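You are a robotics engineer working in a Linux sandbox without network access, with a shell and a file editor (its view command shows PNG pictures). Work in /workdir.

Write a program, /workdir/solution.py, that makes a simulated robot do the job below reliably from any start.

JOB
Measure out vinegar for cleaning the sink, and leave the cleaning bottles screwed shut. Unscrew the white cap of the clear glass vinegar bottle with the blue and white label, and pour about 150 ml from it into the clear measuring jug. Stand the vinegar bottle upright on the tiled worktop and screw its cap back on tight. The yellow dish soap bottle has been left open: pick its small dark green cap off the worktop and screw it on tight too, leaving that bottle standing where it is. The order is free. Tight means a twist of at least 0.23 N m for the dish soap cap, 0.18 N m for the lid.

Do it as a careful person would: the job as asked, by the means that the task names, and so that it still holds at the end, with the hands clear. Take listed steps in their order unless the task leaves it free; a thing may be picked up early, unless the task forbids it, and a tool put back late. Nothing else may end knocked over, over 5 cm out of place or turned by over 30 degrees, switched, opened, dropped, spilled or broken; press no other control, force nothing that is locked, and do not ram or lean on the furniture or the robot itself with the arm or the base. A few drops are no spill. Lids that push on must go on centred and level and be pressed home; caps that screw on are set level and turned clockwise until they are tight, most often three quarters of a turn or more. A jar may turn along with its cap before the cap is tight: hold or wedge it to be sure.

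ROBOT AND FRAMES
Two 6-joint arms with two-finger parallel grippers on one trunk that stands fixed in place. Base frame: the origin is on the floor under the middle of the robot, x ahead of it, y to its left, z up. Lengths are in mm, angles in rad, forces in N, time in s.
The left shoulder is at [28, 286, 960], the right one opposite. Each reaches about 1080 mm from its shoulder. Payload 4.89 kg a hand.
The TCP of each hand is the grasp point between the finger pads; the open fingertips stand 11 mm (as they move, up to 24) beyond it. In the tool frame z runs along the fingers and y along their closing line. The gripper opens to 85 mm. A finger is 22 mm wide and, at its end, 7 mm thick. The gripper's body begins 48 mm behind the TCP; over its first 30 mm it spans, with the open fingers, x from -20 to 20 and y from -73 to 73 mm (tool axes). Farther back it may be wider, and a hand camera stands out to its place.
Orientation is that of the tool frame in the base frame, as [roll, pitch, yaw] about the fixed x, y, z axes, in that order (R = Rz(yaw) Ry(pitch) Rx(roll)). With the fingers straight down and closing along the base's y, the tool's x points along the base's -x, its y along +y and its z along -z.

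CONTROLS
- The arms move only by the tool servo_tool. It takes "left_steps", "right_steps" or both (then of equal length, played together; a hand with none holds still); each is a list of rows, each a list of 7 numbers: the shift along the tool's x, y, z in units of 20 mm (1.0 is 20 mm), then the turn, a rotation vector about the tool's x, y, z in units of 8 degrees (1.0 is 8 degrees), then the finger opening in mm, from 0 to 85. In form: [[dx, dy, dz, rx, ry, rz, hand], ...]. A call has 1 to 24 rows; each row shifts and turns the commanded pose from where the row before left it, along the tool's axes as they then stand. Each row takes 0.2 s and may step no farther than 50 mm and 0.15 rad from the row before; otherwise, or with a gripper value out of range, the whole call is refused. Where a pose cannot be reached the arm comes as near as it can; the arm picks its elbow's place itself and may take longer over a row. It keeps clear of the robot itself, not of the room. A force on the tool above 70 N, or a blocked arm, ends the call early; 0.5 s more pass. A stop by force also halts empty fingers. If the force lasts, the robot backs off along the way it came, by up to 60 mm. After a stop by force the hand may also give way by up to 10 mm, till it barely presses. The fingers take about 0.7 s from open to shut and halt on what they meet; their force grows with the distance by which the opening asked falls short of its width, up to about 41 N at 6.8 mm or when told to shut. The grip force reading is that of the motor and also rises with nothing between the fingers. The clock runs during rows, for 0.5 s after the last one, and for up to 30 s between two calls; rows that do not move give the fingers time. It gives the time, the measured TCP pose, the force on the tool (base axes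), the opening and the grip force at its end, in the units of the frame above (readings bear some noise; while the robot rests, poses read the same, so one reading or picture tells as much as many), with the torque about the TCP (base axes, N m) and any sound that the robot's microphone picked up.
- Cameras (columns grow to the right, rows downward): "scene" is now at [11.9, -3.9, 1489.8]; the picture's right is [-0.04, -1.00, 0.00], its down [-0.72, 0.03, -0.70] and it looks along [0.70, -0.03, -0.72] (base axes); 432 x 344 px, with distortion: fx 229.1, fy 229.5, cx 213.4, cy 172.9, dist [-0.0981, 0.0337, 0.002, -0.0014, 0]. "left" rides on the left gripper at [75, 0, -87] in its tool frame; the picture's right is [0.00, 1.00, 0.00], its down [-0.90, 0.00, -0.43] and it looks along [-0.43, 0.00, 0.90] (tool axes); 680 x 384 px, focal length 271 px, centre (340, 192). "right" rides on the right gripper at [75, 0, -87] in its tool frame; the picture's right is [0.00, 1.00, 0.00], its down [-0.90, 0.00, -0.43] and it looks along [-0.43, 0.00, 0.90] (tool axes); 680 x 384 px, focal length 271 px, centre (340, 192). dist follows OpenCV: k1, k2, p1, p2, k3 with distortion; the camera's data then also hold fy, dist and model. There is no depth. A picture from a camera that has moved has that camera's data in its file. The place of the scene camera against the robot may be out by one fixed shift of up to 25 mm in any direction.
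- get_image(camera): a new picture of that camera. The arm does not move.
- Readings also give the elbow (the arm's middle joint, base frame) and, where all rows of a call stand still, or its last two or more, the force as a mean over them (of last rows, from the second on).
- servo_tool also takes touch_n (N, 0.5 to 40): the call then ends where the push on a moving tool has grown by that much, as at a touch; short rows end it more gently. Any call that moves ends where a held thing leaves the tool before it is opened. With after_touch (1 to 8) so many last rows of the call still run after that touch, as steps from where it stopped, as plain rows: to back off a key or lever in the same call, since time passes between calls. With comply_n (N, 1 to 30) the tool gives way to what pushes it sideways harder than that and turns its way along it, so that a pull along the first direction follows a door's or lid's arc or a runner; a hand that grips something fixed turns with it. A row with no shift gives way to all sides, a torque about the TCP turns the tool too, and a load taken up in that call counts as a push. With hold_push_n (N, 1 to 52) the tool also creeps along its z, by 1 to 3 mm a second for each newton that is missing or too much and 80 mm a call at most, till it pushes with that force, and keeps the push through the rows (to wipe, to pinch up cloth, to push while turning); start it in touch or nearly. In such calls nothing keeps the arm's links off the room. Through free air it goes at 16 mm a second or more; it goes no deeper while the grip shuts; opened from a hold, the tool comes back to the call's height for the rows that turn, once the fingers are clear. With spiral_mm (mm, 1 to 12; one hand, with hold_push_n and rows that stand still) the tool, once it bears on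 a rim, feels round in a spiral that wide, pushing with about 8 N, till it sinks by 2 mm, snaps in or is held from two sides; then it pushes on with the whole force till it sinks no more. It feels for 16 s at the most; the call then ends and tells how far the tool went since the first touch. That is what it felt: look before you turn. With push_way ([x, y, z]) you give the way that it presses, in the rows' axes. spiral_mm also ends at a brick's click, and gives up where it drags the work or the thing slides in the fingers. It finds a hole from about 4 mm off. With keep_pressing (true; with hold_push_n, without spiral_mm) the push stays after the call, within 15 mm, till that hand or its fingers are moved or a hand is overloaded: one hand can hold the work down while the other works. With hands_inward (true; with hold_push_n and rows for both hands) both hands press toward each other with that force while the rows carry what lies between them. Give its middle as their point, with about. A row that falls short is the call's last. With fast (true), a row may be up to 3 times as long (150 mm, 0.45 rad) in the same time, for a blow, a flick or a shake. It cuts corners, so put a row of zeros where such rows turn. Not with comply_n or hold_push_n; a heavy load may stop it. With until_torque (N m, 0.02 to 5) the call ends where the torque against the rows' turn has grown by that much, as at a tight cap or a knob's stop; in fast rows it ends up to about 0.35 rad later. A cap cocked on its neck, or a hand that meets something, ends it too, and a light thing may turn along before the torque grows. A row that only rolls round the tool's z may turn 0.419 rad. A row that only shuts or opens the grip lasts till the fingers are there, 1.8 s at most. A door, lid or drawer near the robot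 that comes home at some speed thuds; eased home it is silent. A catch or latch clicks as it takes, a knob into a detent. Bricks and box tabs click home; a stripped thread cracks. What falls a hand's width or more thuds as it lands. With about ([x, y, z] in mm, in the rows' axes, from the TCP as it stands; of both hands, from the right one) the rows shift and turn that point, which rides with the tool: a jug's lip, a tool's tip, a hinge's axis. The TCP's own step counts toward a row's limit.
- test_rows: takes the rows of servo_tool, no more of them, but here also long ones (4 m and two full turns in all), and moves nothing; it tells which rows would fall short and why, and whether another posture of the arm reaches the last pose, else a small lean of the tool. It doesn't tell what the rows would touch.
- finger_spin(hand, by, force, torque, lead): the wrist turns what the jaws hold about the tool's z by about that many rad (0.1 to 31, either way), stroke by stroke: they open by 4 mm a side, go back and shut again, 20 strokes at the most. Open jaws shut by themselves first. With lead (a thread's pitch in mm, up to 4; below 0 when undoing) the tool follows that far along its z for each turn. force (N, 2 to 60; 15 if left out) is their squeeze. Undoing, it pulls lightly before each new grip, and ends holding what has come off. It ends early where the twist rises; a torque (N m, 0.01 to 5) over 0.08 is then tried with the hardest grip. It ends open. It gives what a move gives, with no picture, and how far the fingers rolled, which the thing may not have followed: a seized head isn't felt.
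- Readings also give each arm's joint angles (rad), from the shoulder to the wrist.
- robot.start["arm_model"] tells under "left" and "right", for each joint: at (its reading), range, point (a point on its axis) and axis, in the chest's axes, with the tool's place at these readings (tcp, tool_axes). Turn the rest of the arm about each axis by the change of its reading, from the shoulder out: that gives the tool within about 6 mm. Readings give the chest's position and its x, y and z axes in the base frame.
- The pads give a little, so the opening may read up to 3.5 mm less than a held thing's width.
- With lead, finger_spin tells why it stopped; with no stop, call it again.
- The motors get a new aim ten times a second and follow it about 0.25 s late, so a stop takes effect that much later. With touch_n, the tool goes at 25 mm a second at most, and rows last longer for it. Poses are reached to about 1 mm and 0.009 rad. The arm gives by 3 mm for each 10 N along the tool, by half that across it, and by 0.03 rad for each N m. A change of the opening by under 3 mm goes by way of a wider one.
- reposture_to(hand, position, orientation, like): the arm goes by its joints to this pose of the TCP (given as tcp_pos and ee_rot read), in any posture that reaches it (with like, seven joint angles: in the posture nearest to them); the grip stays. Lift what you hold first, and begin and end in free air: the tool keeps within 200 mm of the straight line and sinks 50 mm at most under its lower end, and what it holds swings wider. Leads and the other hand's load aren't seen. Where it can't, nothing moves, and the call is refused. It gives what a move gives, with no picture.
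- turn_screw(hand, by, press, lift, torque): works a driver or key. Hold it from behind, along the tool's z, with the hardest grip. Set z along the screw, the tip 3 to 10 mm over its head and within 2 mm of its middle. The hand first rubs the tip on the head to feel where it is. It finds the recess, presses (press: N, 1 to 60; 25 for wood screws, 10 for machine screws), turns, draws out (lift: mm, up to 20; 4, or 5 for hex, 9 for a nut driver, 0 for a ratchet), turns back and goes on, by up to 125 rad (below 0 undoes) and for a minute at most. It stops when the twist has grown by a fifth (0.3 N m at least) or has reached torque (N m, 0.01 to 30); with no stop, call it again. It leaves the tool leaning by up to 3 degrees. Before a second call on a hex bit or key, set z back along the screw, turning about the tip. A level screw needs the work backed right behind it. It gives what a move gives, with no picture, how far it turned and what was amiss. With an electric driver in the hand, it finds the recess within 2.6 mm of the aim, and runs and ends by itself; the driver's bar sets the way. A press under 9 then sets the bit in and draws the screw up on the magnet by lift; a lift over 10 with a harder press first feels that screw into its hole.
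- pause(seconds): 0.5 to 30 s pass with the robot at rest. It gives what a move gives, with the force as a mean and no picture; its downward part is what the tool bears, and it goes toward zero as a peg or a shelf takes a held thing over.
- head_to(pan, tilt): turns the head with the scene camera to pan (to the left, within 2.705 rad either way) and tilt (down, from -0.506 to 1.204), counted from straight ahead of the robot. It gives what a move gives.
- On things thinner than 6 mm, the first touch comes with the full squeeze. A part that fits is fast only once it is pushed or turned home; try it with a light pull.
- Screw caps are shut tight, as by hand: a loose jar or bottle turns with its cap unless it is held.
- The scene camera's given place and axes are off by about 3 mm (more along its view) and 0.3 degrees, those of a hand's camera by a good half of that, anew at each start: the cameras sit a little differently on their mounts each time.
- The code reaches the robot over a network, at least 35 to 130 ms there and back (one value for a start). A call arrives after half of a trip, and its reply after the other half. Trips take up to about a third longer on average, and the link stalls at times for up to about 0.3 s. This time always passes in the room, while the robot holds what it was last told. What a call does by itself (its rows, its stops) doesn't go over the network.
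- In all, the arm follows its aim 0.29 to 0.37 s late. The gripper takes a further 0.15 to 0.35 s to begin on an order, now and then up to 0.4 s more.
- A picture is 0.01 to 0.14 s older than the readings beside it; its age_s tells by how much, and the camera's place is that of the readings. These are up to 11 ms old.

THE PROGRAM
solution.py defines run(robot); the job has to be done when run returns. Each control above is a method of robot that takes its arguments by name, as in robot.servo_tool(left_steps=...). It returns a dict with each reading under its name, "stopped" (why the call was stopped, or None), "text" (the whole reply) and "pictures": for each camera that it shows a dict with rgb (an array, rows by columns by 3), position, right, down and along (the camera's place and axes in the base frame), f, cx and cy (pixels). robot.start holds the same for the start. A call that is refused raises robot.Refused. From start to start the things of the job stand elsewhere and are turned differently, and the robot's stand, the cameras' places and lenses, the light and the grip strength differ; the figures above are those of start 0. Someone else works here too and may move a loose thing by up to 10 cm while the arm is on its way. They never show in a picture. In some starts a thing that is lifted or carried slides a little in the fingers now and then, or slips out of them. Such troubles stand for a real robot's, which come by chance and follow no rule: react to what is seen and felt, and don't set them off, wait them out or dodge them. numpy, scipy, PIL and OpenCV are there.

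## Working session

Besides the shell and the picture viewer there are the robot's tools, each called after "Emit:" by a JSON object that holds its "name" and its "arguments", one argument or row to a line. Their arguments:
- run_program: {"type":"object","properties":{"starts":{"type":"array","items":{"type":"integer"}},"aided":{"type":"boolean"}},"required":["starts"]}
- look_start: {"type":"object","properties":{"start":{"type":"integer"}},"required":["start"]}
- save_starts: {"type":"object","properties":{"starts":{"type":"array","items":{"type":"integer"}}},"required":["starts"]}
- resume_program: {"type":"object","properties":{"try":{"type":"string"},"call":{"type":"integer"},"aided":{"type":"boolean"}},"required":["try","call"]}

Start 0 reads:
time_s: 0.0
left_tcp_pos: [433.3, 193.2, 1259.1]
left_ee_rot: [-3.142, 0.0, -3.141]
left_ft_force: [-0.2, 1.1, 0.2]
left_moment: [-0.04, 0.02, 0.0]
left_grip_width: 85.1
left_gripper_force: 0.0
left_joint angles: [0.234, -0.136, 0.0, 1.396, 1.26, 1.571, 0.234]
left_elbow: [2.4, 426.0, 1379.0]
right_tcp_pos: [364.8, -132.2, 1258.8]
right_ee_rot: [3.142, 0.0, -3.141]
right_ft_force: [-0.3, -0.1, 0.3]
right_moment: [-0.04, 0.0, 0.03]
right_grip_width: 85.0
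right_gripper_force: 0.1
right_joint angles: [0.431, -0.178, 0.0, 1.429, 1.253, 1.571, 0.431]
right_elbow: [-10.7, -443.4, 1378.4]
chest position: [-0.0, -0.0, 960.1]
chest axes: [[1.0, 0.0, 0.0], [0.0, 1.0, 0.0], [0.0, 0.0, 1.0]]
head pan, tilt: [-0.04, 0.801]
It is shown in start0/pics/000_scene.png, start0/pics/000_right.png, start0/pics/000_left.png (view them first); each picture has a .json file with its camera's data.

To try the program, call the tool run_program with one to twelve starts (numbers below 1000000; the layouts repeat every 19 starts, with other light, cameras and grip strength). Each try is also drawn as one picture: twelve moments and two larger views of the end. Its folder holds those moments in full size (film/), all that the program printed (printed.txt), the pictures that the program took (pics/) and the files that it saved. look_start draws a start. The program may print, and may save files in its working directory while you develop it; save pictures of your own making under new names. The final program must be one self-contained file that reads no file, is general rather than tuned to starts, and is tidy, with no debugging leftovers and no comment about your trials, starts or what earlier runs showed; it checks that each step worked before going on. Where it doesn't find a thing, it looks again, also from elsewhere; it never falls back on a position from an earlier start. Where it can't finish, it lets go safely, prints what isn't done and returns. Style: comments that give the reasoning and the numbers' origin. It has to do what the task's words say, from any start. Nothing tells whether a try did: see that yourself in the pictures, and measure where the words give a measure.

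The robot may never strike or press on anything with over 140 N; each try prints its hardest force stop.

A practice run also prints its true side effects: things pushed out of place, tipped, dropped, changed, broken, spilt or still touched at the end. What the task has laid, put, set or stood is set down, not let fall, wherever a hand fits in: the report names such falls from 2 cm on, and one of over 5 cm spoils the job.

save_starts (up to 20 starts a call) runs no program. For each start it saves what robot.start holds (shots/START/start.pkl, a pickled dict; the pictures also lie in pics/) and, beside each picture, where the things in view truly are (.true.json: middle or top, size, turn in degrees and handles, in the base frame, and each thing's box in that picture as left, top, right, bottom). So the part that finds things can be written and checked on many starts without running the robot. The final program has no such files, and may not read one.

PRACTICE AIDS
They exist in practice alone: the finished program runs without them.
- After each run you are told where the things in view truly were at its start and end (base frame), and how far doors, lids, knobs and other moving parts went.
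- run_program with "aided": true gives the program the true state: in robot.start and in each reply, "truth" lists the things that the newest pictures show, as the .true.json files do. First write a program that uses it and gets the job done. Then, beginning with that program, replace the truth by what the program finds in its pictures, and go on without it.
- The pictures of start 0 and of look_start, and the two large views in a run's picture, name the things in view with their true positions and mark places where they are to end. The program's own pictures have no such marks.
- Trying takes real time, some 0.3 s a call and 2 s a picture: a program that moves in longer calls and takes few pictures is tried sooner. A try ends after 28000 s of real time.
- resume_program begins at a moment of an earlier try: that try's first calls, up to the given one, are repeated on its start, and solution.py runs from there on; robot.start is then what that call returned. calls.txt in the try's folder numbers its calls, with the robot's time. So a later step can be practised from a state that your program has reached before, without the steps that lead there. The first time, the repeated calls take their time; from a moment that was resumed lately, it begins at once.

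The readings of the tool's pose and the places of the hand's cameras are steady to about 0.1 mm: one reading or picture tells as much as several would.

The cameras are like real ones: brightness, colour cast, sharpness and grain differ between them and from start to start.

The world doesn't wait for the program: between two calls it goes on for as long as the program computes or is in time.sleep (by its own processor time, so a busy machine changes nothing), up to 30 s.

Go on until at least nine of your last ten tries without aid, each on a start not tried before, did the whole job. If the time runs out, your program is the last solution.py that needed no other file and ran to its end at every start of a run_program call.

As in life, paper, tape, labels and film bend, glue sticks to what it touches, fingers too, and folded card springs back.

```bash
cd /workdir; ls -laR . | head -50; cat start0/pics/*.json; nproc; free -g; python3 -c "import cv2, scipy, numpy; print(cv2.__version__, scipy.__version__, numpy.__version__)"
```

```text
.:
total 16
drwxr-xr-x  4 agent agent 4096 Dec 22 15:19 .
drwxr-xr-x 22 root  root  4096 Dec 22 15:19 ..
drwxr-xr-x  2 agent agent 4096 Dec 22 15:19 pics
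drwxr-xr-x  3 agent agent 4096 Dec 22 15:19 start0

./pics:
total 8
drwxr-xr-x 2 agent agent 4096 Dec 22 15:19 .
drwxr-xr-x 4 agent agent 4096 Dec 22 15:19 ..

./start0:
total 12
drwxr-xr-x 3 agent agent 4096 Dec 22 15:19 .
drwxr-xr-x 4 agent agent 4096 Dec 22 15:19 ..
drwxr-xr-x 2 agent agent 4096 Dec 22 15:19 pics

./start0/pics:
total 924
drwxr-xr-x 2 agent agent   4096 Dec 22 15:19 .
drwxr-xr-x 3 agent agent   4096 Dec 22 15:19 ..
-rw-r--r-- 1 agent agent    195 Jan  1  1970 000_left.json
-rw-r--r-- 1 agent agent 358709 Jan  1  1970 000_left.png
-rw-r--r-- 1 agent agent    193 Jan  1  1970 000_right.json
-rw-r--r-- 1 agent agent 331249 Jan  1  1970 000_right.png
-rw-r--r-- 1 agent agent    271 Jan  1  1970 000_scene.json
-rw-r--r-- 1 agent agent 230470 Jan  1  1970 000_scene.png
{"position": [358.6, 192.8, 1346.0], "right": [-0.0001, 1.0, -0.0012], "down": [0.9029, 0.0006, 0.4298], "along": [0.4298, -0.0011, -0.9029], "f": 271.3, "cx": 340.0, "cy": 192.0, "age_s": 0.115}{"position": [289.8, -131.7, 1345.9], "right": [-0.0001, 1.0, -0.001], "down": [0.903, 0.0005, 0.4297], "along": [0.4297, -0.0008, -0.903], "f": 271.3, "cx": 340.0, "cy": 192.0, "age_s": 0.123}{"position": [11.9, -3.9, 1489.8], "right": [-0.0398, -0.9992, 0.0], "down": [-0.7175, 0.0286, -0.696], "along": [0.6955, -0.0277, -0.718], "f": 229.1, "cx": 213.4, "cy": 172.9, "fy": 229.5, "dist": [-0.0981, 0.0337, 0.002, -0.0014, 0], "model": "radial", "age_s": 0.121}2
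               total        used        free      shared  buff/cache   available
Mem:               3           0           3           0           0           3
Swap:              0           0           0
4.12.0 1.16.1 2.3.5
```

View /workdir/start0/pics/000_scene.png

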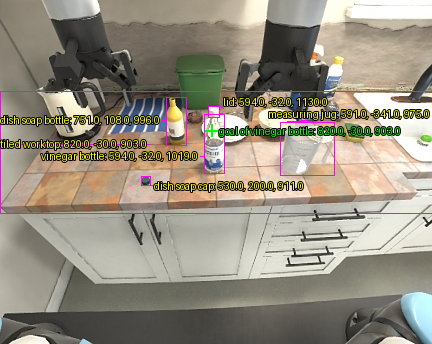

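View /workdir/start0/pics/000_left.png

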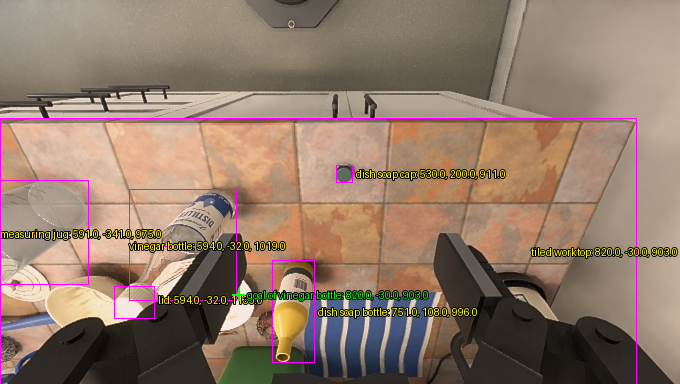

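View /workdir/start0/pics/000_right.png

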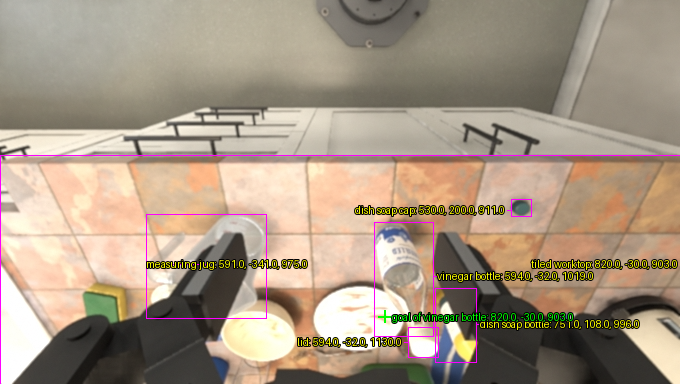

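Emit:
{"name": "save_starts", "arguments": {
  "starts": [0,1,2,3,4,5,6,7,8,9,10,11,12,13,14,15,16,17,18]
}}

```text
shots/0: start.pkl, pics/000_scene.true.json, pics/000_right.true.json, pics/000_left.true.json
shots/1: start.pkl, pics/000_scene.true.json, pics/000_right.true.json, pics/000_left.true.json
shots/2: start.pkl, pics/000_scene.true.json, pics/000_right.true.json, pics/000_left.true.json
shots/3: start.pkl, pics/000_scene.true.json, pics/000_right.true.json, pics/000_left.true.json
shots/4: start.pkl, pics/000_scene.true.json, pics/000_right.true.json, pics/000_left.true.json
shots/5: start.pkl, pics/000_scene.true.json, pics/000_right.true.json, pics/000_left.true.json
shots/6: start.pkl, pics/000_scene.true.json, pics/000_right.true.json, pics/000_left.true.json
shots/7: start.pkl, pics/000_scene.true.json, pics/000_right.true.json, pics/000_left.true.json
shots/8: start.pkl, pics/000_scene.true.json, pics/000_right.true.json, pics/000_left.true.json
shots/9: start.pkl, pics/000_scene.true.json, pics/000_right.true.json, pics/000_left.true.json
shots/10: start.pkl, pics/000_scene.true.json, pics/000_right.true.json, pics/000_left.true.json
shots/11: start.pkl, pics/000_scene.true.json, pics/000_right.true.json, pics/000_left.true.json
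shots/12: start.pkl, pics/000_scene.true.json, pics/000_right.true.json, pics/000_left.true.json
shots/13: start.pkl, pics/000_scene.true.json, pics/000_right.true.json, pics/000_left.true.json
shots/14: start.pkl, pics/000_scene.true.json, pics/000_right.true.json, pics/000_left.true.json
shots/15: start.pkl, pics/000_scene.true.json, pics/000_right.true.json, pics/000_left.true.json
shots/16: start.pkl, pics/000_scene.true.json, pics/000_right.true.json, pics/000_left.true.json
shots/17: start.pkl, pics/000_scene.true.json, pics/000_right.true.json, pics/000_left.true.json
shots/18: start.pkl, pics/000_scene.true.json, pics/000_right.true.json, pics/000_left.true.json
```

```bash
cd /workdir; ls shots/0/pics; cat shots/0/pics/000_scene.true.json; echo; python3 -c "
import pickle, pprint
s=pickle.load(open('shots/0/start.pkl','rb'))
for k,v in s.items():
    if k=='pictures':
        for c,p in v.items(): print(c,{a:(b if a!='rgb' else b.shape) for a,b in p.items()})
    else: print(k, repr(v))
"
```

```text
000_left.json
000_left.png
000_left.true.json
000_right.json
000_right.png
000_right.true.json
000_scene.json
000_scene.png
000_scene.true.json
{"time_s": 0.0, "things": [{"name": "vinegar bottle", "centre": [594.0, -32.0, 1019.0], "size": [66.0, 66.0, 233.0], "yaw": -110.0, "tilt": 0, "foot_top_z": [903.0, 1136.0], "box": [204, 114, 224, 173]}, {"name": "measuring jug", "centre": [591.0, -341.0, 975.0], "size": [173.0, 120.0, 145.0], "yaw": -105.0, "tilt": 0, "foot_top_z": [903.0, 1048.0], "handles": [[571.0, -419.0, 983.0]], "box": [280, 122, 334, 175]}, {"name": "tiled worktop", "top": [820.0, -30.0, 903.0], "size": [1380.0, 730.0], "yaw": -90.0, "box": [0, 91, 435, 213]}, {"name": "dish soap bottle", "centre": [751.0, 108.0, 996.0], "size": [60.0, 60.0, 186.0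], "yaw": 129.0, "tilt": 0, "foot_top_z": [903.0, 1089.0], "box": [166, 97, 186, 145]}, {"name": "lid", "centre": [594.0, -32.0, 1130.0], "size": [32.0, 32.0, 18.0], "yaw": -110.0, "tilt": 0, "foot_top_z": [1121.0, 1139.0], "box": [208, 106, 219, 117]}, {"name": "dish soap cap", "centre": [530.0, 200.0, 911.0], "size": [27.0, 27.0, 16.0], "yaw": -90.0, "tilt": 0, "foot_top_z": [903.0, 919.0], "box": [141, 176, 150, 185]}]}
stopped None
text 'time_s: 0.0\nleft_tcp_pos: [433.3, 193.2, 1259.1]\nleft_ee_rot: [-3.142, 0.0, -3.141]\nleft_ft_force: [-0.2, 1.1, 0.2]\nleft_moment: [-0.04, 0.02, 0.0]\nleft_grip_width: 85.1\nleft_gripper_force: 0.0\nleft_joint angles: [0.234, -0.136, 0.0, 1.396, 1.26, 1.571, 0.234]\nleft_elbow: [2.4, 426.0, 1379.0]\nright_tcp_pos: [364.8, -132.2, 1258.8]\nright_ee_rot: [3.142, 0.0, -3.141]\nright_ft_force: [-0.3, -0.1, 0.3]\nright_moment: [-0.04, 0.0, 0.03]\nright_grip_width: 85.0\nright_gripper_force: 0.1\nright_joint angles: [0.431, -0.178, 0.0, 1.429, 1.253, 1.571, 0.431]\nright_elbow: [-10.7, -443.4, 1378.4]\nchest position: [-0.0, -0.0, 960.1]\nchest axes: [[1.0, 0.0, 0.0], [0.0, 1.0, 0.0], [0.0, 0.0, 1.0]]\nhead pan, tilt: [-0.04, 0.801]'
time_s 0.0
left_tcp_pos [433.3, 193.2, 1259.1]
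left_ee_rot [-3.142, 0.0, -3.141]
left_ft_force [-0.2, 1.1, 0.2]
left_moment [-0.04, 0.02, 0.0]
left_grip_width 85.1
left_gripper_force 0.0
left_joint angles [0.234, -0.136, 0.0, 1.396, 1.26, 1.571, 0.234]
left_elbow [2.4, 426.0, 1379.0]
right_tcp_pos [364.8, -132.2, 1258.8]
right_ee_rot [3.142, 0.0, -3.141]
right_ft_force [-0.3, -0.1, 0.3]
right_moment [-0.04, 0.0, 0.03]
right_grip_width 85.0
right_gripper_force 0.1
right_joint angles [0.431, -0.178, 0.0, 1.429, 1.253, 1.571, 0.431]
right_elbow [-10.7, -443.4, 1378.4]
chest position [-0.0, -0.0, 960.1]
chest axes [[1.0, 0.0, 0.0], [0.0, 1.0, 0.0], [0.0, 0.0, 1.0]]
head pan, tilt [-0.04, 0.801]
scene {'position': array([  11.9,   -3.9, 1489.8]), 'right': array([-0.0398, -0.9992,  0.    ]), 'down': array([-0.7175,  0.0286, -0.696 ]), 'along': array([ 0.6955, -0.0277, -0.718 ]), 'f': 229.1, 'cx': 213.4, 'cy': 172.9, 'fy': 229.5, 'dist': array([-0.0981,  0.0337,  0.002 , -0.0014,  0.    ]), 'model': 'radial', 'age_s': 0.121, 'rgb': (344, 432, 3)}
right {'position': array([ 289.8, -131.7, 1345.9]), 'right': array([-1.e-04,  1.e+00, -1.e-03]), 'down': array([9.030e-01, 5.000e-04, 4.297e-01]), 'along': array([ 4.297e-01, -8.000e-04, -9.030e-01]), 'f': 271.3, 'cx': 340.0, 'cy': 192.0, 'age_s': 0.123, 'rgb': (384, 680, 3)}
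left {'position': array([ 358.6,  192.8, 1346. ]), 'right': array([-1.0e-04,  1.0e+00, -1.2e-03]), 'down': array([9.029e-01, 6.000e-04, 4.298e-01]), 'along': array([ 0.4298, -0.0011, -0.9029]), 'f': 271.3, 'cx': 340.0, 'cy': 192.0, 'age_s': 0.115, 'rgb': (384, 680, 3)}
arm_model {'left': {'at': [0.23422, -0.13579, 0.0, 1.39574, 1.25978, 1.5708, 0.23422], 'range': [[-2.96706, 2.96706], [-1.65806, 1.95477], [0.0, 0.0], [0.03491, 2.86234], [-1.15192, 4.76475], [-2.96706, 2.96706], [-3.05433, 3.05433]], 'point': [[60.0, 420.0, 0.0], [28.0, 285.8, 0.0], [28.0, 285.8, 0.0], [2.4, 426.6, 421.1], [365.4, 339.9, 541.0], [335.9, 216.4, 541.0], [433.2, 193.2, 441.0]], 'axis': [[0.0, 0.0, -1.0], [0.2321, 0.9727, 0.0], [0.0, 0.0, 0.0], [0.2321, 0.9727, 0.0], [-0.2321, -0.9727, 0.0], [0.9727, -0.2321, 0.0], [0.0, 0.0, 1.0]], 'slides': [False, False, False, False, False, False, False], 'tcp': [433.2, 193.2, 299.0], 'tool_axes': [[-1.0, 0.0, 0.0], [0.0, 1.0, 0.0], [0.0, 0.0, -1.0]]}, 'right': {'at': [0.43145, -0.17715, 0.0, 1.4296, 1.25245, 1.5708, 0.43145], 'range': [[-2.96706, 2.96706], [-1.65806, 1.95477], [0.0, 0.0], [0.03491, 2.86234], [-1.15192, 4.76475], [-2.96706, 2.96706], [-3.05433, 3.05433]], 'point': [[60.0, -420.0, 0.0], [2.3, -294.6, 0.0], [2.3, -294.6, 0.0], [-11.0, -445.0, 418.3], [327.2, -289.3, 541.1], [274.1, -173.9, 541.1], [364.9, -132.1, 441.1]], 'axis': [[0.0, 0.0, 1.0], [-0.4182, 0.9083, 0.0], [0.0, 0.0, 0.0], [-0.4182, 0.9083, 0.0], [0.4182, -0.9083, 0.0], [-0.9083, -0.4182, 0.0], [0.0, 0.0, -1.0]], 'slides': [False, False, False, False, False, False, False], 'tcp': [364.9, -132.1, 299.0], 'tool_axes': [[-1.0, 0.0, 0.0], [0.0, 1.0, 0.0], [0.0, 0.0, -1.0]]}}
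```

```bash
cd /workdir; python3 -c "
import pickle, json, numpy as np, cv2
ims=[]
for i in range(19):
    s=pickle.load(open(f'shots/{i}/start.pkl','rb'))
    T={}
    for c in ['scene','left','right']:
        for t in json.load(open(f'shots/{i}/pics/000_{c}.true.json'))['things']: T[t['name']]=t
    print(i, s['left_tcp_pos'], s['right_tcp_pos'], s['chest position'], s['head pan, tilt'], s['pictures']['scene']['position'], s['pictures']['scene']['f'],s['pictures']['scene']['rgb'].shape,s['pictures']['left']['f'])
    for n,t in sorted(T.items()): print('    ',n,t.get('centre',t.get('top')),t['size'],t['yaw'],t.get('foot_top_z'),t.get('handles',''))
    ims.append(s['pictures']['scene']['rgb'])
ims.append(ims[0]*0)
for k in range(2):
    sub=ims[k*10:k*10+10]+[ims[0]*0]*2
    cv2.imwrite(f'pics/all{k}.png',np.vstack([np.hstack(sub[r*4:r*4+4]) for r in range(3)])[:,:,::-1])
"
```

```text
0 [433.3, 193.2, 1259.1] [364.8, -132.2, 1258.8] [-0.0, -0.0, 960.1] [-0.04, 0.801] [  11.9   -3.9 1489.8] 229.1 (344, 432, 3) 271.3
     dish soap bottle [751.0, 108.0, 996.0] [60.0, 60.0, 186.0] 129.0 [903.0, 1089.0] 
     dish soap cap [530.0, 200.0, 911.0] [27.0, 27.0, 16.0] -90.0 [903.0, 919.0] 
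     lid [594.0, -32.0, 1130.0] [32.0, 32.0, 18.0] -110.0 [1121.0, 1139.0] 
     measuring jug [591.0, -341.0, 975.0] [173.0, 120.0, 145.0] -105.0 [903.0, 1048.0] [[571.0, -419.0, 983.0]]
     tiled worktop [820.0, -30.0, 903.0] [1380.0, 730.0] -90.0 None 
     vinegar bottle [594.0, -32.0, 1019.0] [66.0, 66.0, 233.0] -110.0 [903.0, 1136.0] 
1 [339.8, 187.5, 1300.5] [378.8, -83.3, 1320.6] [-0.0, 0.1, 960.0] [0.002, 0.611] [2.2500e+01 1.0000e-01 1.5095e+03] 198.2 (344, 432, 3) 271.3
     dish soap bottle [761.0, 279.0, 996.0] [60.0, 60.0, 186.0] -14.0 [903.0, 1089.0] 
     dish soap cap [530.0, 250.0, 911.0] [27.0, 27.0, 16.0] -90.0 [903.0, 919.0] 
     lid [610.0, 113.0, 1130.0] [32.0, 32.0, 18.0] 57.0 [1121.0, 1139.0] 
     measuring jug [560.0, -277.0, 975.0] [173.0, 120.0, 145.0] -135.0 [903.0, 1048.0] [[503.0, -335.0, 983.0]]
     tiled worktop [820.0, 20.0, 903.0] [1380.0, 730.0] -90.0 None 
     vinegar bottle [610.0, 113.0, 1019.0] [66.0, 66.0, 233.0] 57.0 [903.0, 1136.0] 
2 [409.1, 240.2, 1289.6] [373.9, -103.7, 1259.0] [-0.1, -0.0, 960.0] [-0.021, 0.698] [  18.2   -2.2 1500.2] 199.4 (344, 432, 3) 271.3
     dish soap bottle [660.0, 335.0, 996.0] [60.0, 60.0, 186.0] 101.0 [903.0, 1089.0] 
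     dish soap cap [580.0, 200.0, 911.0] [27.0, 27.0, 16.0] -90.0 [903.0, 919.0] 
     lid [634.0, 34.0, 1130.0] [32.0, 32.0, 18.0] 138.0 [1121.0, 1139.0] 
     measuring jug [580.0, -200.0, 975.0] [173.0, 120.0, 145.0] -157.0 [903.0, 1048.0] [[506.0, -231.0, 983.0]]
     tiled worktop [870.0, -30.0, 903.0] [1380.0, 730.0] -90.0 None 
     vinegar bottle [634.0, 34.0, 1019.0] [66.0, 66.0, 233.0] 138.0 [903.0, 1136.0] 
3 [373.3, 106.1, 1295.6] [359.4, -146.7, 1331.6] [-0.1, 0.0, 960.0] [-0.105, 0.737] [  15.4  -10.7 1496.2] 198.6 (344, 432, 3) 271.3
     dish soap bottle [612.0, 56.0, 996.0] [60.0, 60.0, 186.0] -141.0 [903.0, 1089.0] 
     dish soap cap [480.0, 150.0, 911.0] [27.0, 27.0, 16.0] -90.0 [903.0, 919.0] 
     lid [508.0, -66.0, 1130.0] [32.0, 32.0, 18.0] -142.0 [1121.0, 1139.0] 
     measuring jug [490.0, -277.0, 975.0] [173.0, 120.0, 145.0] 74.0 [903.0, 1048.0] [[512.0, -200.0, 983.0]]
     tiled worktop [770.0, -80.0, 903.0] [1380.0, 730.0] -90.0 None 
     vinegar bottle [508.0, -66.0, 1019.0] [66.0, 66.0, 233.0] -142.0 [903.0, 1136.0] 
4 [414.3, 230.8, 1258.7] [426.5, -206.4, 1258.7] [0.1, -0.1, 960.0] [-0.04, 0.773] [  13.7   -4.  1492.6] 225.6 (344, 432, 3) 271.3
     dish soap bottle [719.0, 195.0, 996.0] [60.0, 60.0, 186.0] 125.0 [903.0, 1089.0] 
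     dish soap cap [530.0, 200.0, 911.0] [27.0, 27.0, 16.0] -90.0 [903.0, 919.0] 
     lid [600.0, -49.0, 1130.0] [32.0, 32.0, 18.0] 29.0 [1121.0, 1139.0] 
     measuring jug [575.0, -340.0, 975.0] [173.0, 120.0, 145.0] 67.0 [903.0, 1048.0] [[605.0, -265.0, 983.0]]
     tiled worktop [820.0, -30.0, 903.0] [1380.0, 730.0] -90.0 None 
     vinegar bottle [600.0, -49.0, 1019.0] [66.0, 66.0, 233.0] 29.0 [903.0, 1136.0] 
5 [359.7, 145.9, 1323.8] [352.4, -162.5, 1336.3] [0.1, -0.2, 960.0] [-0.103, 0.731] [  15.8  -10.6 1496.9] 210.9 (344, 432, 3) 271.3
     dish soap bottle [672.0, 68.0, 996.0] [60.0, 60.0, 186.0] 97.0 [903.0, 1089.0] 
     dish soap cap [480.0, 150.0, 911.0] [27.0, 27.0, 16.0] -90.0 [903.0, 919.0] 
     lid [563.0, 29.0, 1130.0] [32.0, 32.0, 18.0] 133.0 [1121.0, 1139.0] 
     measuring jug [500.0, -349.0, 975.0] [173.0, 120.0, 145.0] -103.0 [903.0, 1048.0] [[481.0, -428.0, 983.0]]
     tiled worktop [770.0, -80.0, 903.0] [1380.0, 730.0] -90.0 None 
     vinegar bottle [563.0, 29.0, 1019.0] [66.0, 66.0, 233.0] 133.0 [903.0, 1136.0] 
6 [363.9, 135.3, 1259.0] [443.0, -170.6, 1259.3] [-0.1, 0.0, 960.1] [-0.023, 0.73] [  16.3   -2.3 1497. ] 230.0 (344, 432, 3) 271.3
     dish soap bottle [656.0, 110.0, 996.0] [60.0, 60.0, 186.0] -26.0 [903.0, 1089.0] 
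     dish soap cap [480.0, 200.0, 911.0] [27.0, 27.0, 16.0] -90.0 [903.0, 919.0] 
     lid [514.0, -85.0, 1130.0] [32.0, 32.0, 18.0] 104.0 [1121.0, 1139.0] 
     measuring jug [486.0, -301.0, 975.0] [173.0, 120.0, 145.0] -122.0 [903.0, 1048.0] [[443.0, -369.0, 983.0]]
     tiled worktop [770.0, -30.0, 903.0] [1380.0, 730.0] -90.0 None 
     vinegar bottle [514.0, -85.0, 1019.0] [66.0, 66.0, 233.0] 104.0 [903.0, 1136.0] 
7 [330.5, 203.4, 1313.9] [382.1, -65.8, 1258.9] [-0.0, -0.1, 959.9] [0.047, 0.826] [  10.3    4.5 1487.4] 204.5 (344, 432, 3) 271.3
     dish soap bottle [679.0, 393.0, 996.0] [60.0, 60.0, 186.0] -63.0 [903.0, 1089.0] 
     lid [627.0, 161.0, 1130.0] [32.0, 32.0, 18.0] 174.0 [1121.0, 1139.0] 
     measuring jug [572.0, -245.0, 975.0] [173.0, 120.0, 145.0] -105.0 [903.0, 1048.0] [[552.0, -323.0, 983.0]]
     tiled worktop [820.0, 20.0, 903.0] [1380.0, 730.0] -90.0 None 
     vinegar bottle [627.0, 161.0, 1019.0] [66.0, 66.0, 233.0] 174.0 [903.0, 1136.0] 
8 [322.2, 215.9, 1347.7] [383.0, -62.1, 1328.0] [0.1, -0.1, 959.9] [0.028, 0.661] [  20.     3.  1504.1] 186.3 (344, 432, 3) 271.3
     dish soap bottle [631.0, 166.0, 996.0] [60.0, 60.0, 186.0] -147.0 [903.0, 1089.0] 
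     lid [505.0, 131.0, 1130.0] [32.0, 32.0, 18.0] -51.0 [1121.0, 1139.0] 
     measuring jug [458.0, -203.0, 975.0] [173.0, 120.0, 145.0] -106.0 [903.0, 1048.0] [[435.0, -280.0, 983.0]]
     tiled worktop [770.0, 20.0, 903.0] [1380.0, 730.0] -90.0 None 
     vinegar bottle [505.0, 131.0, 1019.0] [66.0, 66.0, 233.0] -51.0 [903.0, 1136.0] 
9 [317.8, 222.8, 1334.7] [372.5, -108.8, 1259.2] [-0.1, -0.1, 960.1] [0.038, 0.876] [   6.7    3.6 1482.7] 232.0 (344, 432, 3) 271.3
     dish soap bottle [589.0, 337.0, 996.0] [60.0, 60.0, 186.0] -105.0 [903.0, 1089.0] 
     lid [554.0, 16.0, 1130.0] [32.0, 32.0, 18.0] 41.0 [1121.0, 1139.0] 
     measuring jug [523.0, -327.0, 975.0] [173.0, 120.0, 145.0] -2.0 [903.0, 1048.0] [[603.0, -329.0, 983.0]]
     tiled worktop [770.0, 20.0, 903.0] [1380.0, 730.0] -90.0 None 
     vinegar bottle [554.0, 16.0, 1019.0] [66.0, 66.0, 233.0] 41.0 [903.0, 1136.0] 
10 [349.3, 169.1, 1320.7] [357.2, -152.3, 1294.8] [0.0, -0.0, 960.0] [-0.045, 0.579] [  23.8   -4.9 1513. ] 198.2 (344, 432, 3) 271.3
     dish soap bottle [725.0, 143.0, 996.0] [60.0, 60.0, 186.0] -78.0 [903.0, 1089.0] 
     dish soap cap [530.0, 200.0, 911.0] [27.0, 27.0, 16.0] -90.0 [903.0, 919.0] 
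     lid [590.0, 83.0, 1130.0] [32.0, 32.0, 18.0] 8.0 [1121.0, 1139.0] 
     measuring jug [547.0, -364.0, 975.0] [173.0, 120.0, 145.0] 78.0 [903.0, 1048.0] [[563.0, -285.0, 983.0]]
     tiled worktop [820.0, -30.0, 903.0] [1380.0, 730.0] -90.0 None 
     vinegar bottle [590.0, 83.0, 1019.0] [66.0, 66.0, 233.0] 8.0 [903.0, 1136.0] 
11 [367.8, 299.4, 1347.1] [374.5, -100.3, 1258.8] [0.1, -0.3, 960.1] [0.023, 0.778] [  13.5    2.2 1492.1] 218.6 (344, 432, 3) 271.3
     dish soap bottle [728.0, 330.0, 996.0] [60.0, 60.0, 186.0] -33.0 [903.0, 1089.0] 
     lid [595.0, 166.0, 1130.0] [32.0, 32.0, 18.0] 131.0 [1121.0, 1139.0] 
     measuring jug [566.0, -224.0, 975.0] [173.0, 120.0, 145.0] 60.0 [903.0, 1048.0] [[606.0, -155.0, 983.0]]
     tiled worktop [870.0, 20.0, 903.0] [1380.0, 730.0] -90.0 None 
     vinegar bottle [595.0, 166.0, 1019.0] [66.0, 66.0, 233.0] 131.0 [903.0, 1136.0] 
12 [346.0, 175.6, 1297.8] [355.9, -154.8, 1320.3] [-0.1, 0.1, 960.1] [-0.073, 0.867] [   7.2   -6.9 1483.5] 201.5 (344, 432, 3) 271.3
     dish soap bottle [765.0, 270.0, 996.0] [60.0, 60.0, 186.0] -93.0 [903.0, 1089.0] 
     lid [623.0, -3.0, 1130.0] [32.0, 32.0, 18.0] 164.0 [1121.0, 1139.0] 
     measuring jug [591.0, -424.0, 975.0] [173.0, 120.0, 145.0] -168.0 [903.0, 1048.0] [[512.0, -441.0, 983.0]]
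     tiled worktop [870.0, -80.0, 903.0] [1380.0, 730.0] -90.0 None 
     vinegar bottle [623.0, -3.0, 1019.0] [66.0, 66.0, 233.0] 164.0 [903.0, 1136.0] 
13 [360.9, 142.2, 1340.4] [424.1, -211.5, 1258.9] [0.1, -0.1, 960.3] [-0.054, 0.75] [  15.1   -5.5 1494.9] 199.7 (344, 432, 3) 271.3
     dish soap bottle [763.0, 228.0, 996.0] [60.0, 60.0, 186.0] 169.0 [903.0, 1089.0] 
     lid [655.0, -17.0, 1130.0] [32.0, 32.0, 18.0] -113.0 [1121.0, 1139.0] 
     measuring jug [545.0, -449.0, 975.0] [173.0, 120.0, 145.0] -178.0 [903.0, 1048.0] [[465.0, -452.0, 983.0]]
     tiled worktop [820.0, -30.0, 903.0] [1380.0, 730.0] -90.0 None 
     vinegar bottle [655.0, -17.0, 1019.0] [66.0, 66.0, 233.0] -113.0 [903.0, 1136.0] 
14 [358.0, 149.9, 1329.4] [440.0, -177.2, 1259.3] [-0.1, 0.1, 959.9] [-0.003, 0.627] [ 2.1800e+01 -4.0000e-01  1.5078e+03] 177.7 (344, 432, 3) 271.3
     dish soap bottle [690.0, 146.0, 996.0] [60.0, 60.0, 186.0] -46.0 [903.0, 1089.0] 
     dish soap cap [480.0, 200.0, 911.0] [27.0, 27.0, 16.0] -90.0 [903.0, 919.0] 
     lid [524.0, -10.0, 1130.0] [32.0, 32.0, 18.0] -97.0 [1121.0, 1139.0] 
     measuring jug [547.0, -460.0, 975.0] [173.0, 120.0, 145.0] -165.0 [903.0, 1048.0] [[469.0, -480.0, 983.0]]
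     tiled worktop [770.0, -30.0, 903.0] [1380.0, 730.0] -90.0 None 
     vinegar bottle [524.0, -10.0, 1019.0] [66.0, 66.0, 233.0] -97.0 [903.0, 1136.0] 
15 [417.0, 225.8, 1258.8] [376.1, -95.0, 1281.4] [0.1, 0.1, 960.0] [-0.01, 0.831] [ 1.000e+01 -1.000e+00  1.487e+03] 223.9 (344, 432, 3) 271.3
     dish soap bottle [663.0, 163.0, 996.0] [60.0, 60.0, 186.0] 110.0 [903.0, 1089.0] 
     dish soap cap [480.0, 200.0, 911.0] [27.0, 27.0, 16.0] -90.0 [903.0, 919.0] 
     lid [558.0, 75.0, 1130.0] [32.0, 32.0, 18.0] 168.0 [1121.0, 1139.0] 
     measuring jug [508.0, -184.0, 975.0] [173.0, 120.0, 145.0] -172.0 [903.0, 1048.0] [[429.0, -195.0, 983.0]]
     tiled worktop [770.0, -30.0, 903.0] [1380.0, 730.0] -90.0 None 
     vinegar bottle [558.0, 75.0, 1019.0] [66.0, 66.0, 233.0] 168.0 [903.0, 1136.0] 
16 [322.8, 215.2, 1356.2] [385.8, -41.6, 1259.1] [-0.1, -0.0, 960.0] [0.031, 0.874] [   6.9    2.9 1482.9] 223.7 (344, 432, 3) 271.3
     dish soap bottle [680.0, 346.0, 996.0] [60.0, 60.0, 186.0] -13.0 [903.0, 1089.0] 
     lid [566.0, 63.0, 1130.0] [32.0, 32.0, 18.0] 41.0 [1121.0, 1139.0] 
     measuring jug [581.0, -78.0, 975.0] [173.0, 120.0, 145.0] -13.0 [903.0, 1048.0] [[660.0, -96.0, 983.0]]
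     tiled worktop [820.0, 20.0, 903.0] [1380.0, 730.0] -90.0 None 
     vinegar bottle [566.0, 63.0, 1019.0] [66.0, 66.0, 233.0] 41.0 [903.0, 1136.0] 
17 [325.4, 211.5, 1342.2] [378.7, -83.5, 1258.9] [0.1, 0.0, 960.0] [-0.042, 0.812] [  11.3   -4.  1488.9] 224.6 (344, 432, 3) 271.3
     dish soap bottle [622.0, 214.0, 996.0] [60.0, 60.0, 186.0] 171.0 [903.0, 1089.0] 
     lid [596.0, 52.0, 1130.0] [32.0, 32.0, 18.0] -77.0 [1121.0, 1139.0] 
     measuring jug [535.0, -188.0, 975.0] [173.0, 120.0, 145.0] 142.0 [903.0, 1048.0] [[472.0, -138.0, 983.0]]
     tiled worktop [770.0, -30.0, 903.0] [1380.0, 730.0] -90.0 None 
     vinegar bottle [596.0, 52.0, 1019.0] [66.0, 66.0, 233.0] -77.0 [903.0, 1136.0] 
18 [417.1, 225.9, 1258.9] [381.6, -70.3, 1259.1] [0.1, 0.1, 960.0] [0.005, 0.627] [2.1800e+01 5.0000e-01 1.5077e+03] 190.9 (344, 432, 3) 271.3
     dish soap bottle [755.0, 200.0, 996.0] [60.0, 60.0, 186.0] 148.0 [903.0, 1089.0] 
     dish soap cap [530.0, 250.0, 911.0] [27.0, 27.0, 16.0] -90.0 [903.0, 919.0] 
     lid [633.0, 171.0, 1130.0] [32.0, 32.0, 18.0] -3.0 [1121.0, 1139.0] 
     measuring jug [540.0, -132.0, 975.0] [173.0, 120.0, 145.0] 25.0 [903.0, 1048.0] [[613.0, -98.0, 983.0]]
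     tiled worktop [820.0, 20.0, 903.0] [1380.0, 730.0] -90.0 None 
     vinegar bottle [633.0, 171.0, 1019.0] [66.0, 66.0, 233.0] -3.0 [903.0, 1136.0] 
```

View /workdir/pics/all0.png

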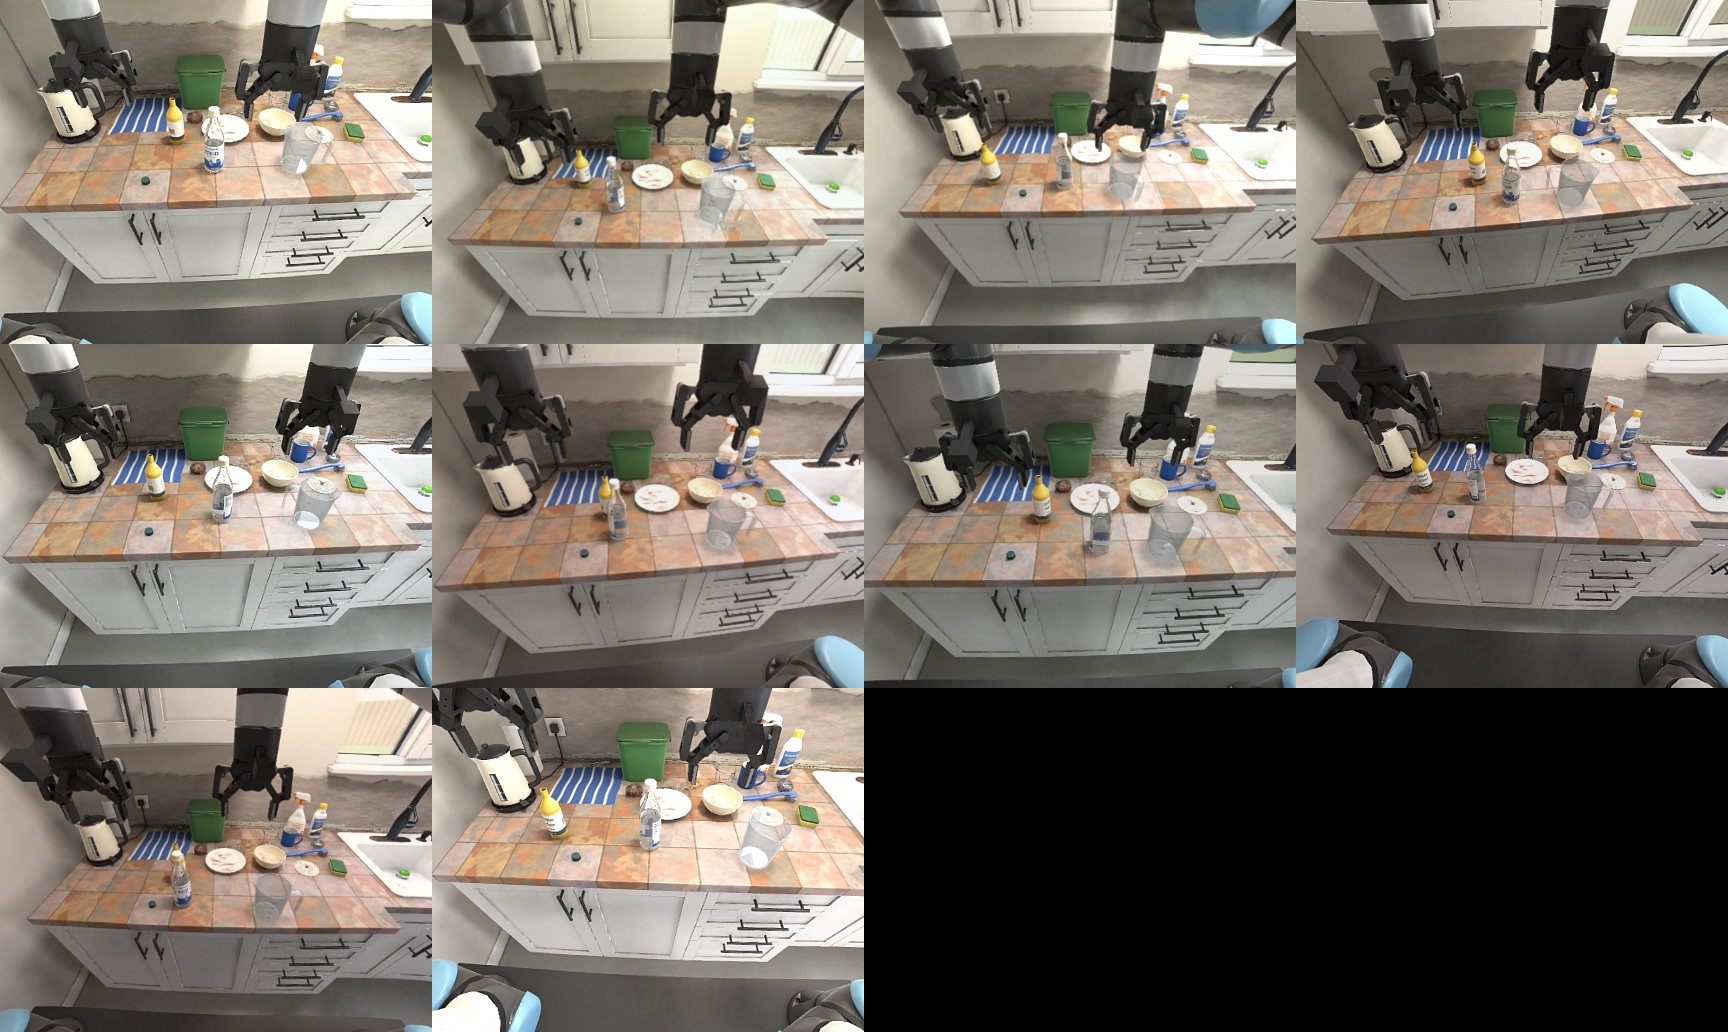

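View /workdir/pics/all1.png

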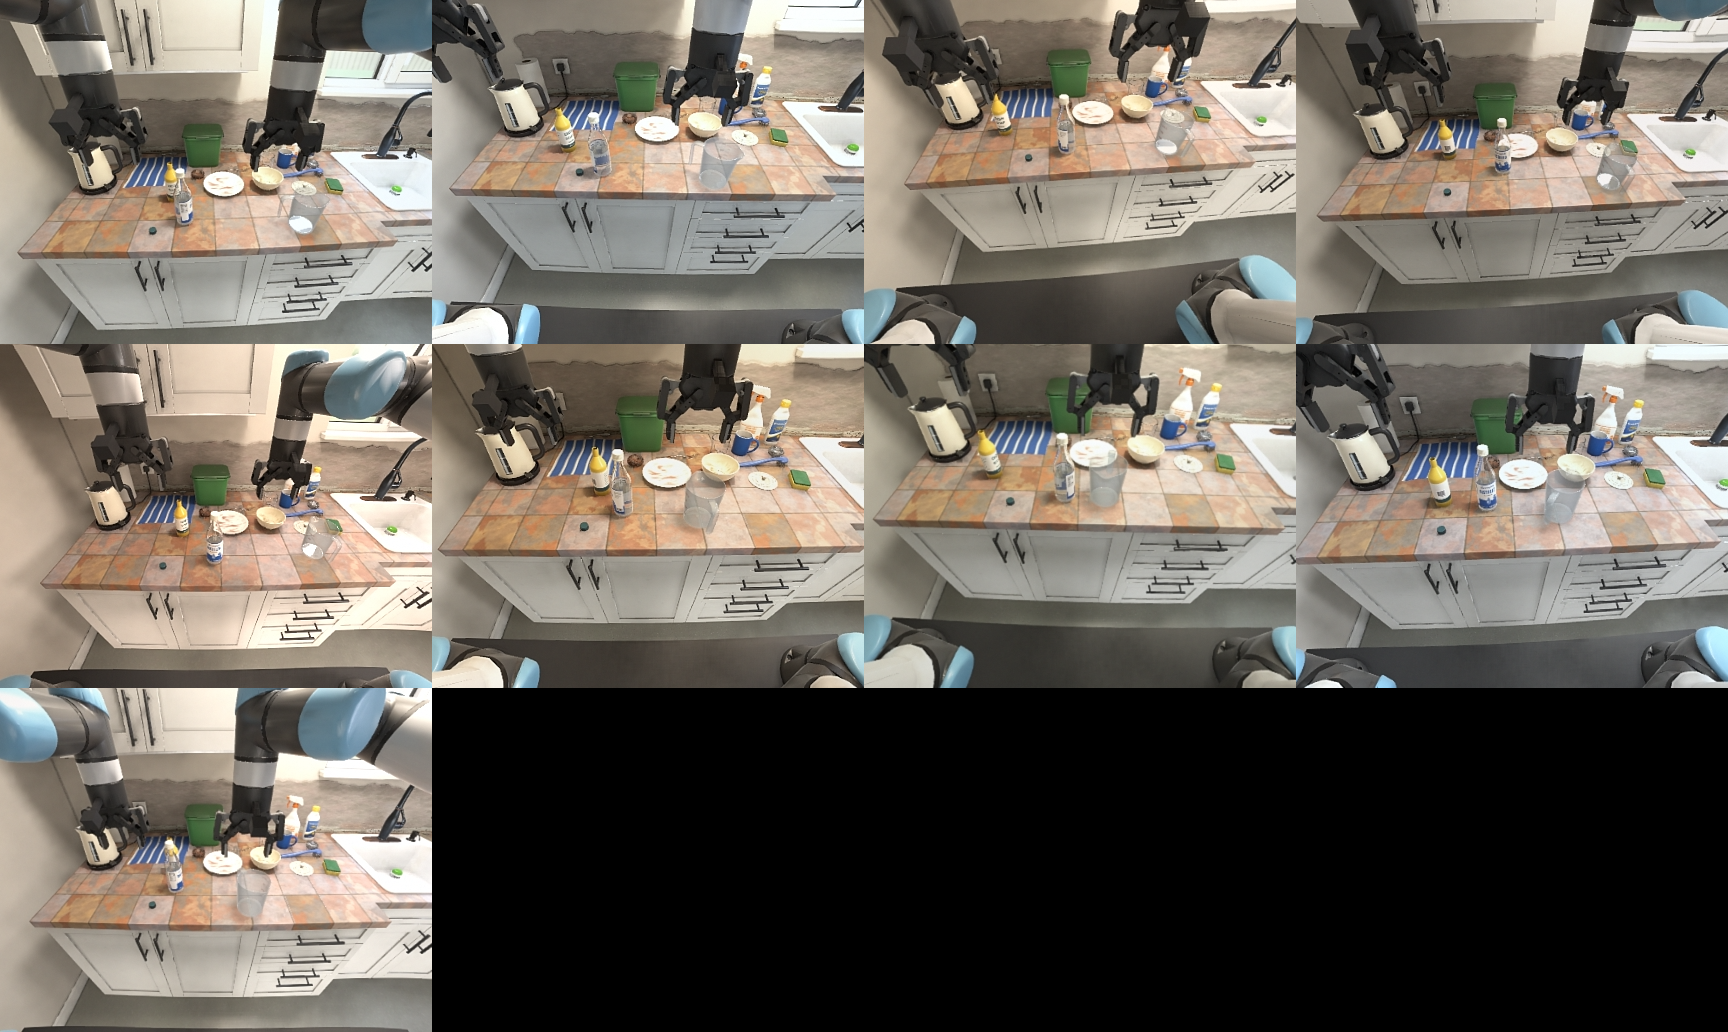

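```bash
mkdir -p /workdir/dev && cd /workdir/dev && cat > base.py <<'EOF'
import math
import numpy as np
import cv2
from scipy.spatial.transform import Rotation

UP = np.array([0.0, 0.0, 1.0])
TABLE_Z = 903.0

def rot(v):
    return Rotation.from_rotvec(np.asarray(v, float)).as_matrix()

def rotvec(R):
    return Rotation.from_matrix(R).as_rotvec()

def heading(a):
    return np.array([math.cos(a), math.sin(a), 0.0])

def down_R(yaw):
    """Fingers down; the camera sits on the side opposite to heading yaw."""
    return rot(UP * yaw) @ np.diag([-1.0, 1.0, -1.0])

def side_R(az, pitch):
    """Fingers along heading az, dipped by pitch, camera on top."""
    z = heading(az) * math.cos(pitch) - UP * math.sin(pitch)
    x = heading(az) * math.sin(pitch) + UP * math.cos(pitch)
    return np.column_stack([x, np.cross(z, x), z])

def fk_model(m, q):
    T = np.eye(4)
    for a, p, q0, qi in zip(m['axis'], m['point'], m['at'], q):
        R = rot(np.array(a) * (qi - q0)); S = np.eye(4); S[:3, :3] = R; S[:3, 3] = np.array(p) - R @ p
        T = T @ S
    return T[:3, :3] @ m['tcp'] + T[:3, 3] + [0, 0, 960], T[:3, :3] @ np.array(m['tool_axes']).T

def ik(hand, p, R, flip):
    s = 1.0 if hand == 'right' else -1.0
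    base = np.array([60.0, -420.0 * s, 960.0])
    c = p - 242.0 * R[:, 2] - base
    r = math.hypot(c[0], c[1])
    if r < 140: return None
    phi = math.atan2(c[1], c[0]) - s * math.asin(134.0 / r)
    u = heading(phi); v = heading(phi + math.pi / 2)
    z = R[:, 2]
    q6 = math.acos(np.clip(s * z @ v, -1, 1)) * (-1 if flip else 1)
    k = -1 if flip else 1
    psi = math.atan2(-k * z @ u, -k * z[2])
    w = u * math.cos(psi) - UP * math.sin(psi)
    d = c - 100.0 * w
    du, dz = d @ u, d[2]
    ce = (du * du + dz * dz - 425.0 ** 2 - 392.0 ** 2) / (2 * 425.0 * 392.0)
    if abs(ce) > 1: return None
    q4 = math.acos(ce)
    q2 = math.atan2(du, dz) - math.atan2(392 * math.sin(q4), 425 + 392 * ce)
    q5 = (q2 + q4 - psi + 1.335) % (2 * math.pi) - 1.335
    q7 = s * math.atan2(w @ R[:, 1], -w @ R[:, 0])
    return np.array([s * phi, q2, 0, q4, q5, q6, q7])

class Bot:
    def __init__(self, robot):
        self.r = robot; self.s = dict(robot.start)
        self.grip = {h: (85.0 if self.s[h + '_gripper_force'] < 5 else 0.0) for h in ('left', 'right')}
        self.truth = {}
        self.note(robot.start)
    def note(self, rep):
        self.s.update(rep)
        for t in rep.get('truth') or []:
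            self.truth[t['name']] = t
        return rep
    def call(self, name, **kw):
        return self.note(getattr(self.r, name)(**kw))
    def pose(self, h):
        return np.array(self.s[h + '_tcp_pos']), Rotation.from_euler('xyz', self.s[h + '_ee_rot']).as_matrix()
    def rows(self, h, poses, grip):
        p, R = self.pose(h); out = []
        for p1, R1 in poses:
            out.append([*map(float, R.T @ (p1 - p) / 20), *map(float, rotvec(R.T @ R1) / math.radians(8)), float(grip)])
            p, R = p1, R1
        return out
    def move(self, h, p=None, R=None, grip=None, step=35.0, turn=0.13, **kw):
        p0, R0 = self.pose(h)
        p = p0 if p is None else np.asarray(p, float); R = R0 if R is None else R
        w = rotvec(R0.T @ R)
        n = max(1, math.ceil(np.linalg.norm(p - p0) / step), math.ceil(np.linalg.norm(w) / turn))
        return self.path(h, [(p0 + (p - p0) * i / n, R0 @ rot(w * i / n)) for i in range(1, n + 1)], grip, **kw)
    def path(self, h, poses, grip=None, **kw):
        if grip is not None: self.grip[h] = grip
        rows = self.rows(h, poses, self.grip[h])
        for i in range(0, len(rows), 24):
            rep = self.call('servo_tool', **{h + '_steps': rows[i:i + 24]}, **kw)
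            if rep['stopped']:
                print('STOP', h, rep['stopped']); break
        return rep
    def pic(self, cam):
        return self.call('get_image', camera=cam)['pictures'][cam]
    def show(self, h, tag=''):
        s = self.s
        print(tag, s['time_s'], h, *[s[h + k] for k in ('_tcp_pos', '_ee_rot', '_ft_force', '_moment', '_grip_width', '_gripper_force')], s.get('stopped') or '')
EOF
python3 -c "
from base import *
import pickle
s=pickle.load(open('../shots/0/start.pkl','rb'))
np.set_printoptions(precision=3,suppress=True)
for h in ['left','right']:
  for flip in [0,1]:
    for p,R in [(np.array([600,50,1000.]),side_R(0.3,0.3)),(np.array([500,-50,1200.]),down_R(-0.4)@rot([.1,.2,0]))]:
        q=ik(h,p,R,flip)
        p1,R1=fk_model(s['arm_model'][h],q)
        print(h,flip,q,p1-p,rotvec(R.T@R1))
for i in range(19):
    s=pickle.load(open(f'../shots/{i}/start.pkl','rb'))
    print(i,s['left_ee_rot'],s['right_ee_rot'],s['left_joint angles'],s['right_joint angles'])
"
```

```text
left 0 [ 0.692  0.627  0.     1.898  3.581  2.497 -2.717] [-0.018  0.011  0.077] [-0.  0. -0.]
left 0 [0.559 0.471 0.    0.801 1.089 1.441 0.147] [ 0.023 -0.012  0.045] [ 0. -0.  0.]
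left 1 [ 0.692  0.542  0.     1.465 -0.079 -2.497  0.425] [ 0.007 -0.03   0.05 ] [-0.  0. -0.]Traceback (most recent call last):
  File "<string>", line 10, in <module>
    p1,R1=fk_model(s['arm_model'][h],q)
          ~~~~~~~~^^^^^^^^^^^^^^^^^^^^^
  File "/workdir/dev/base.py", line 30, in fk_model
    for a, p, q0, qi in zip(m['axis'], m['point'], m['at'], q):
                        ~~~^^^^^^^^^^^^^^^^^^^^^^^^^^^^^^^^^^^
TypeError: 'NoneType' object is not iterable
```

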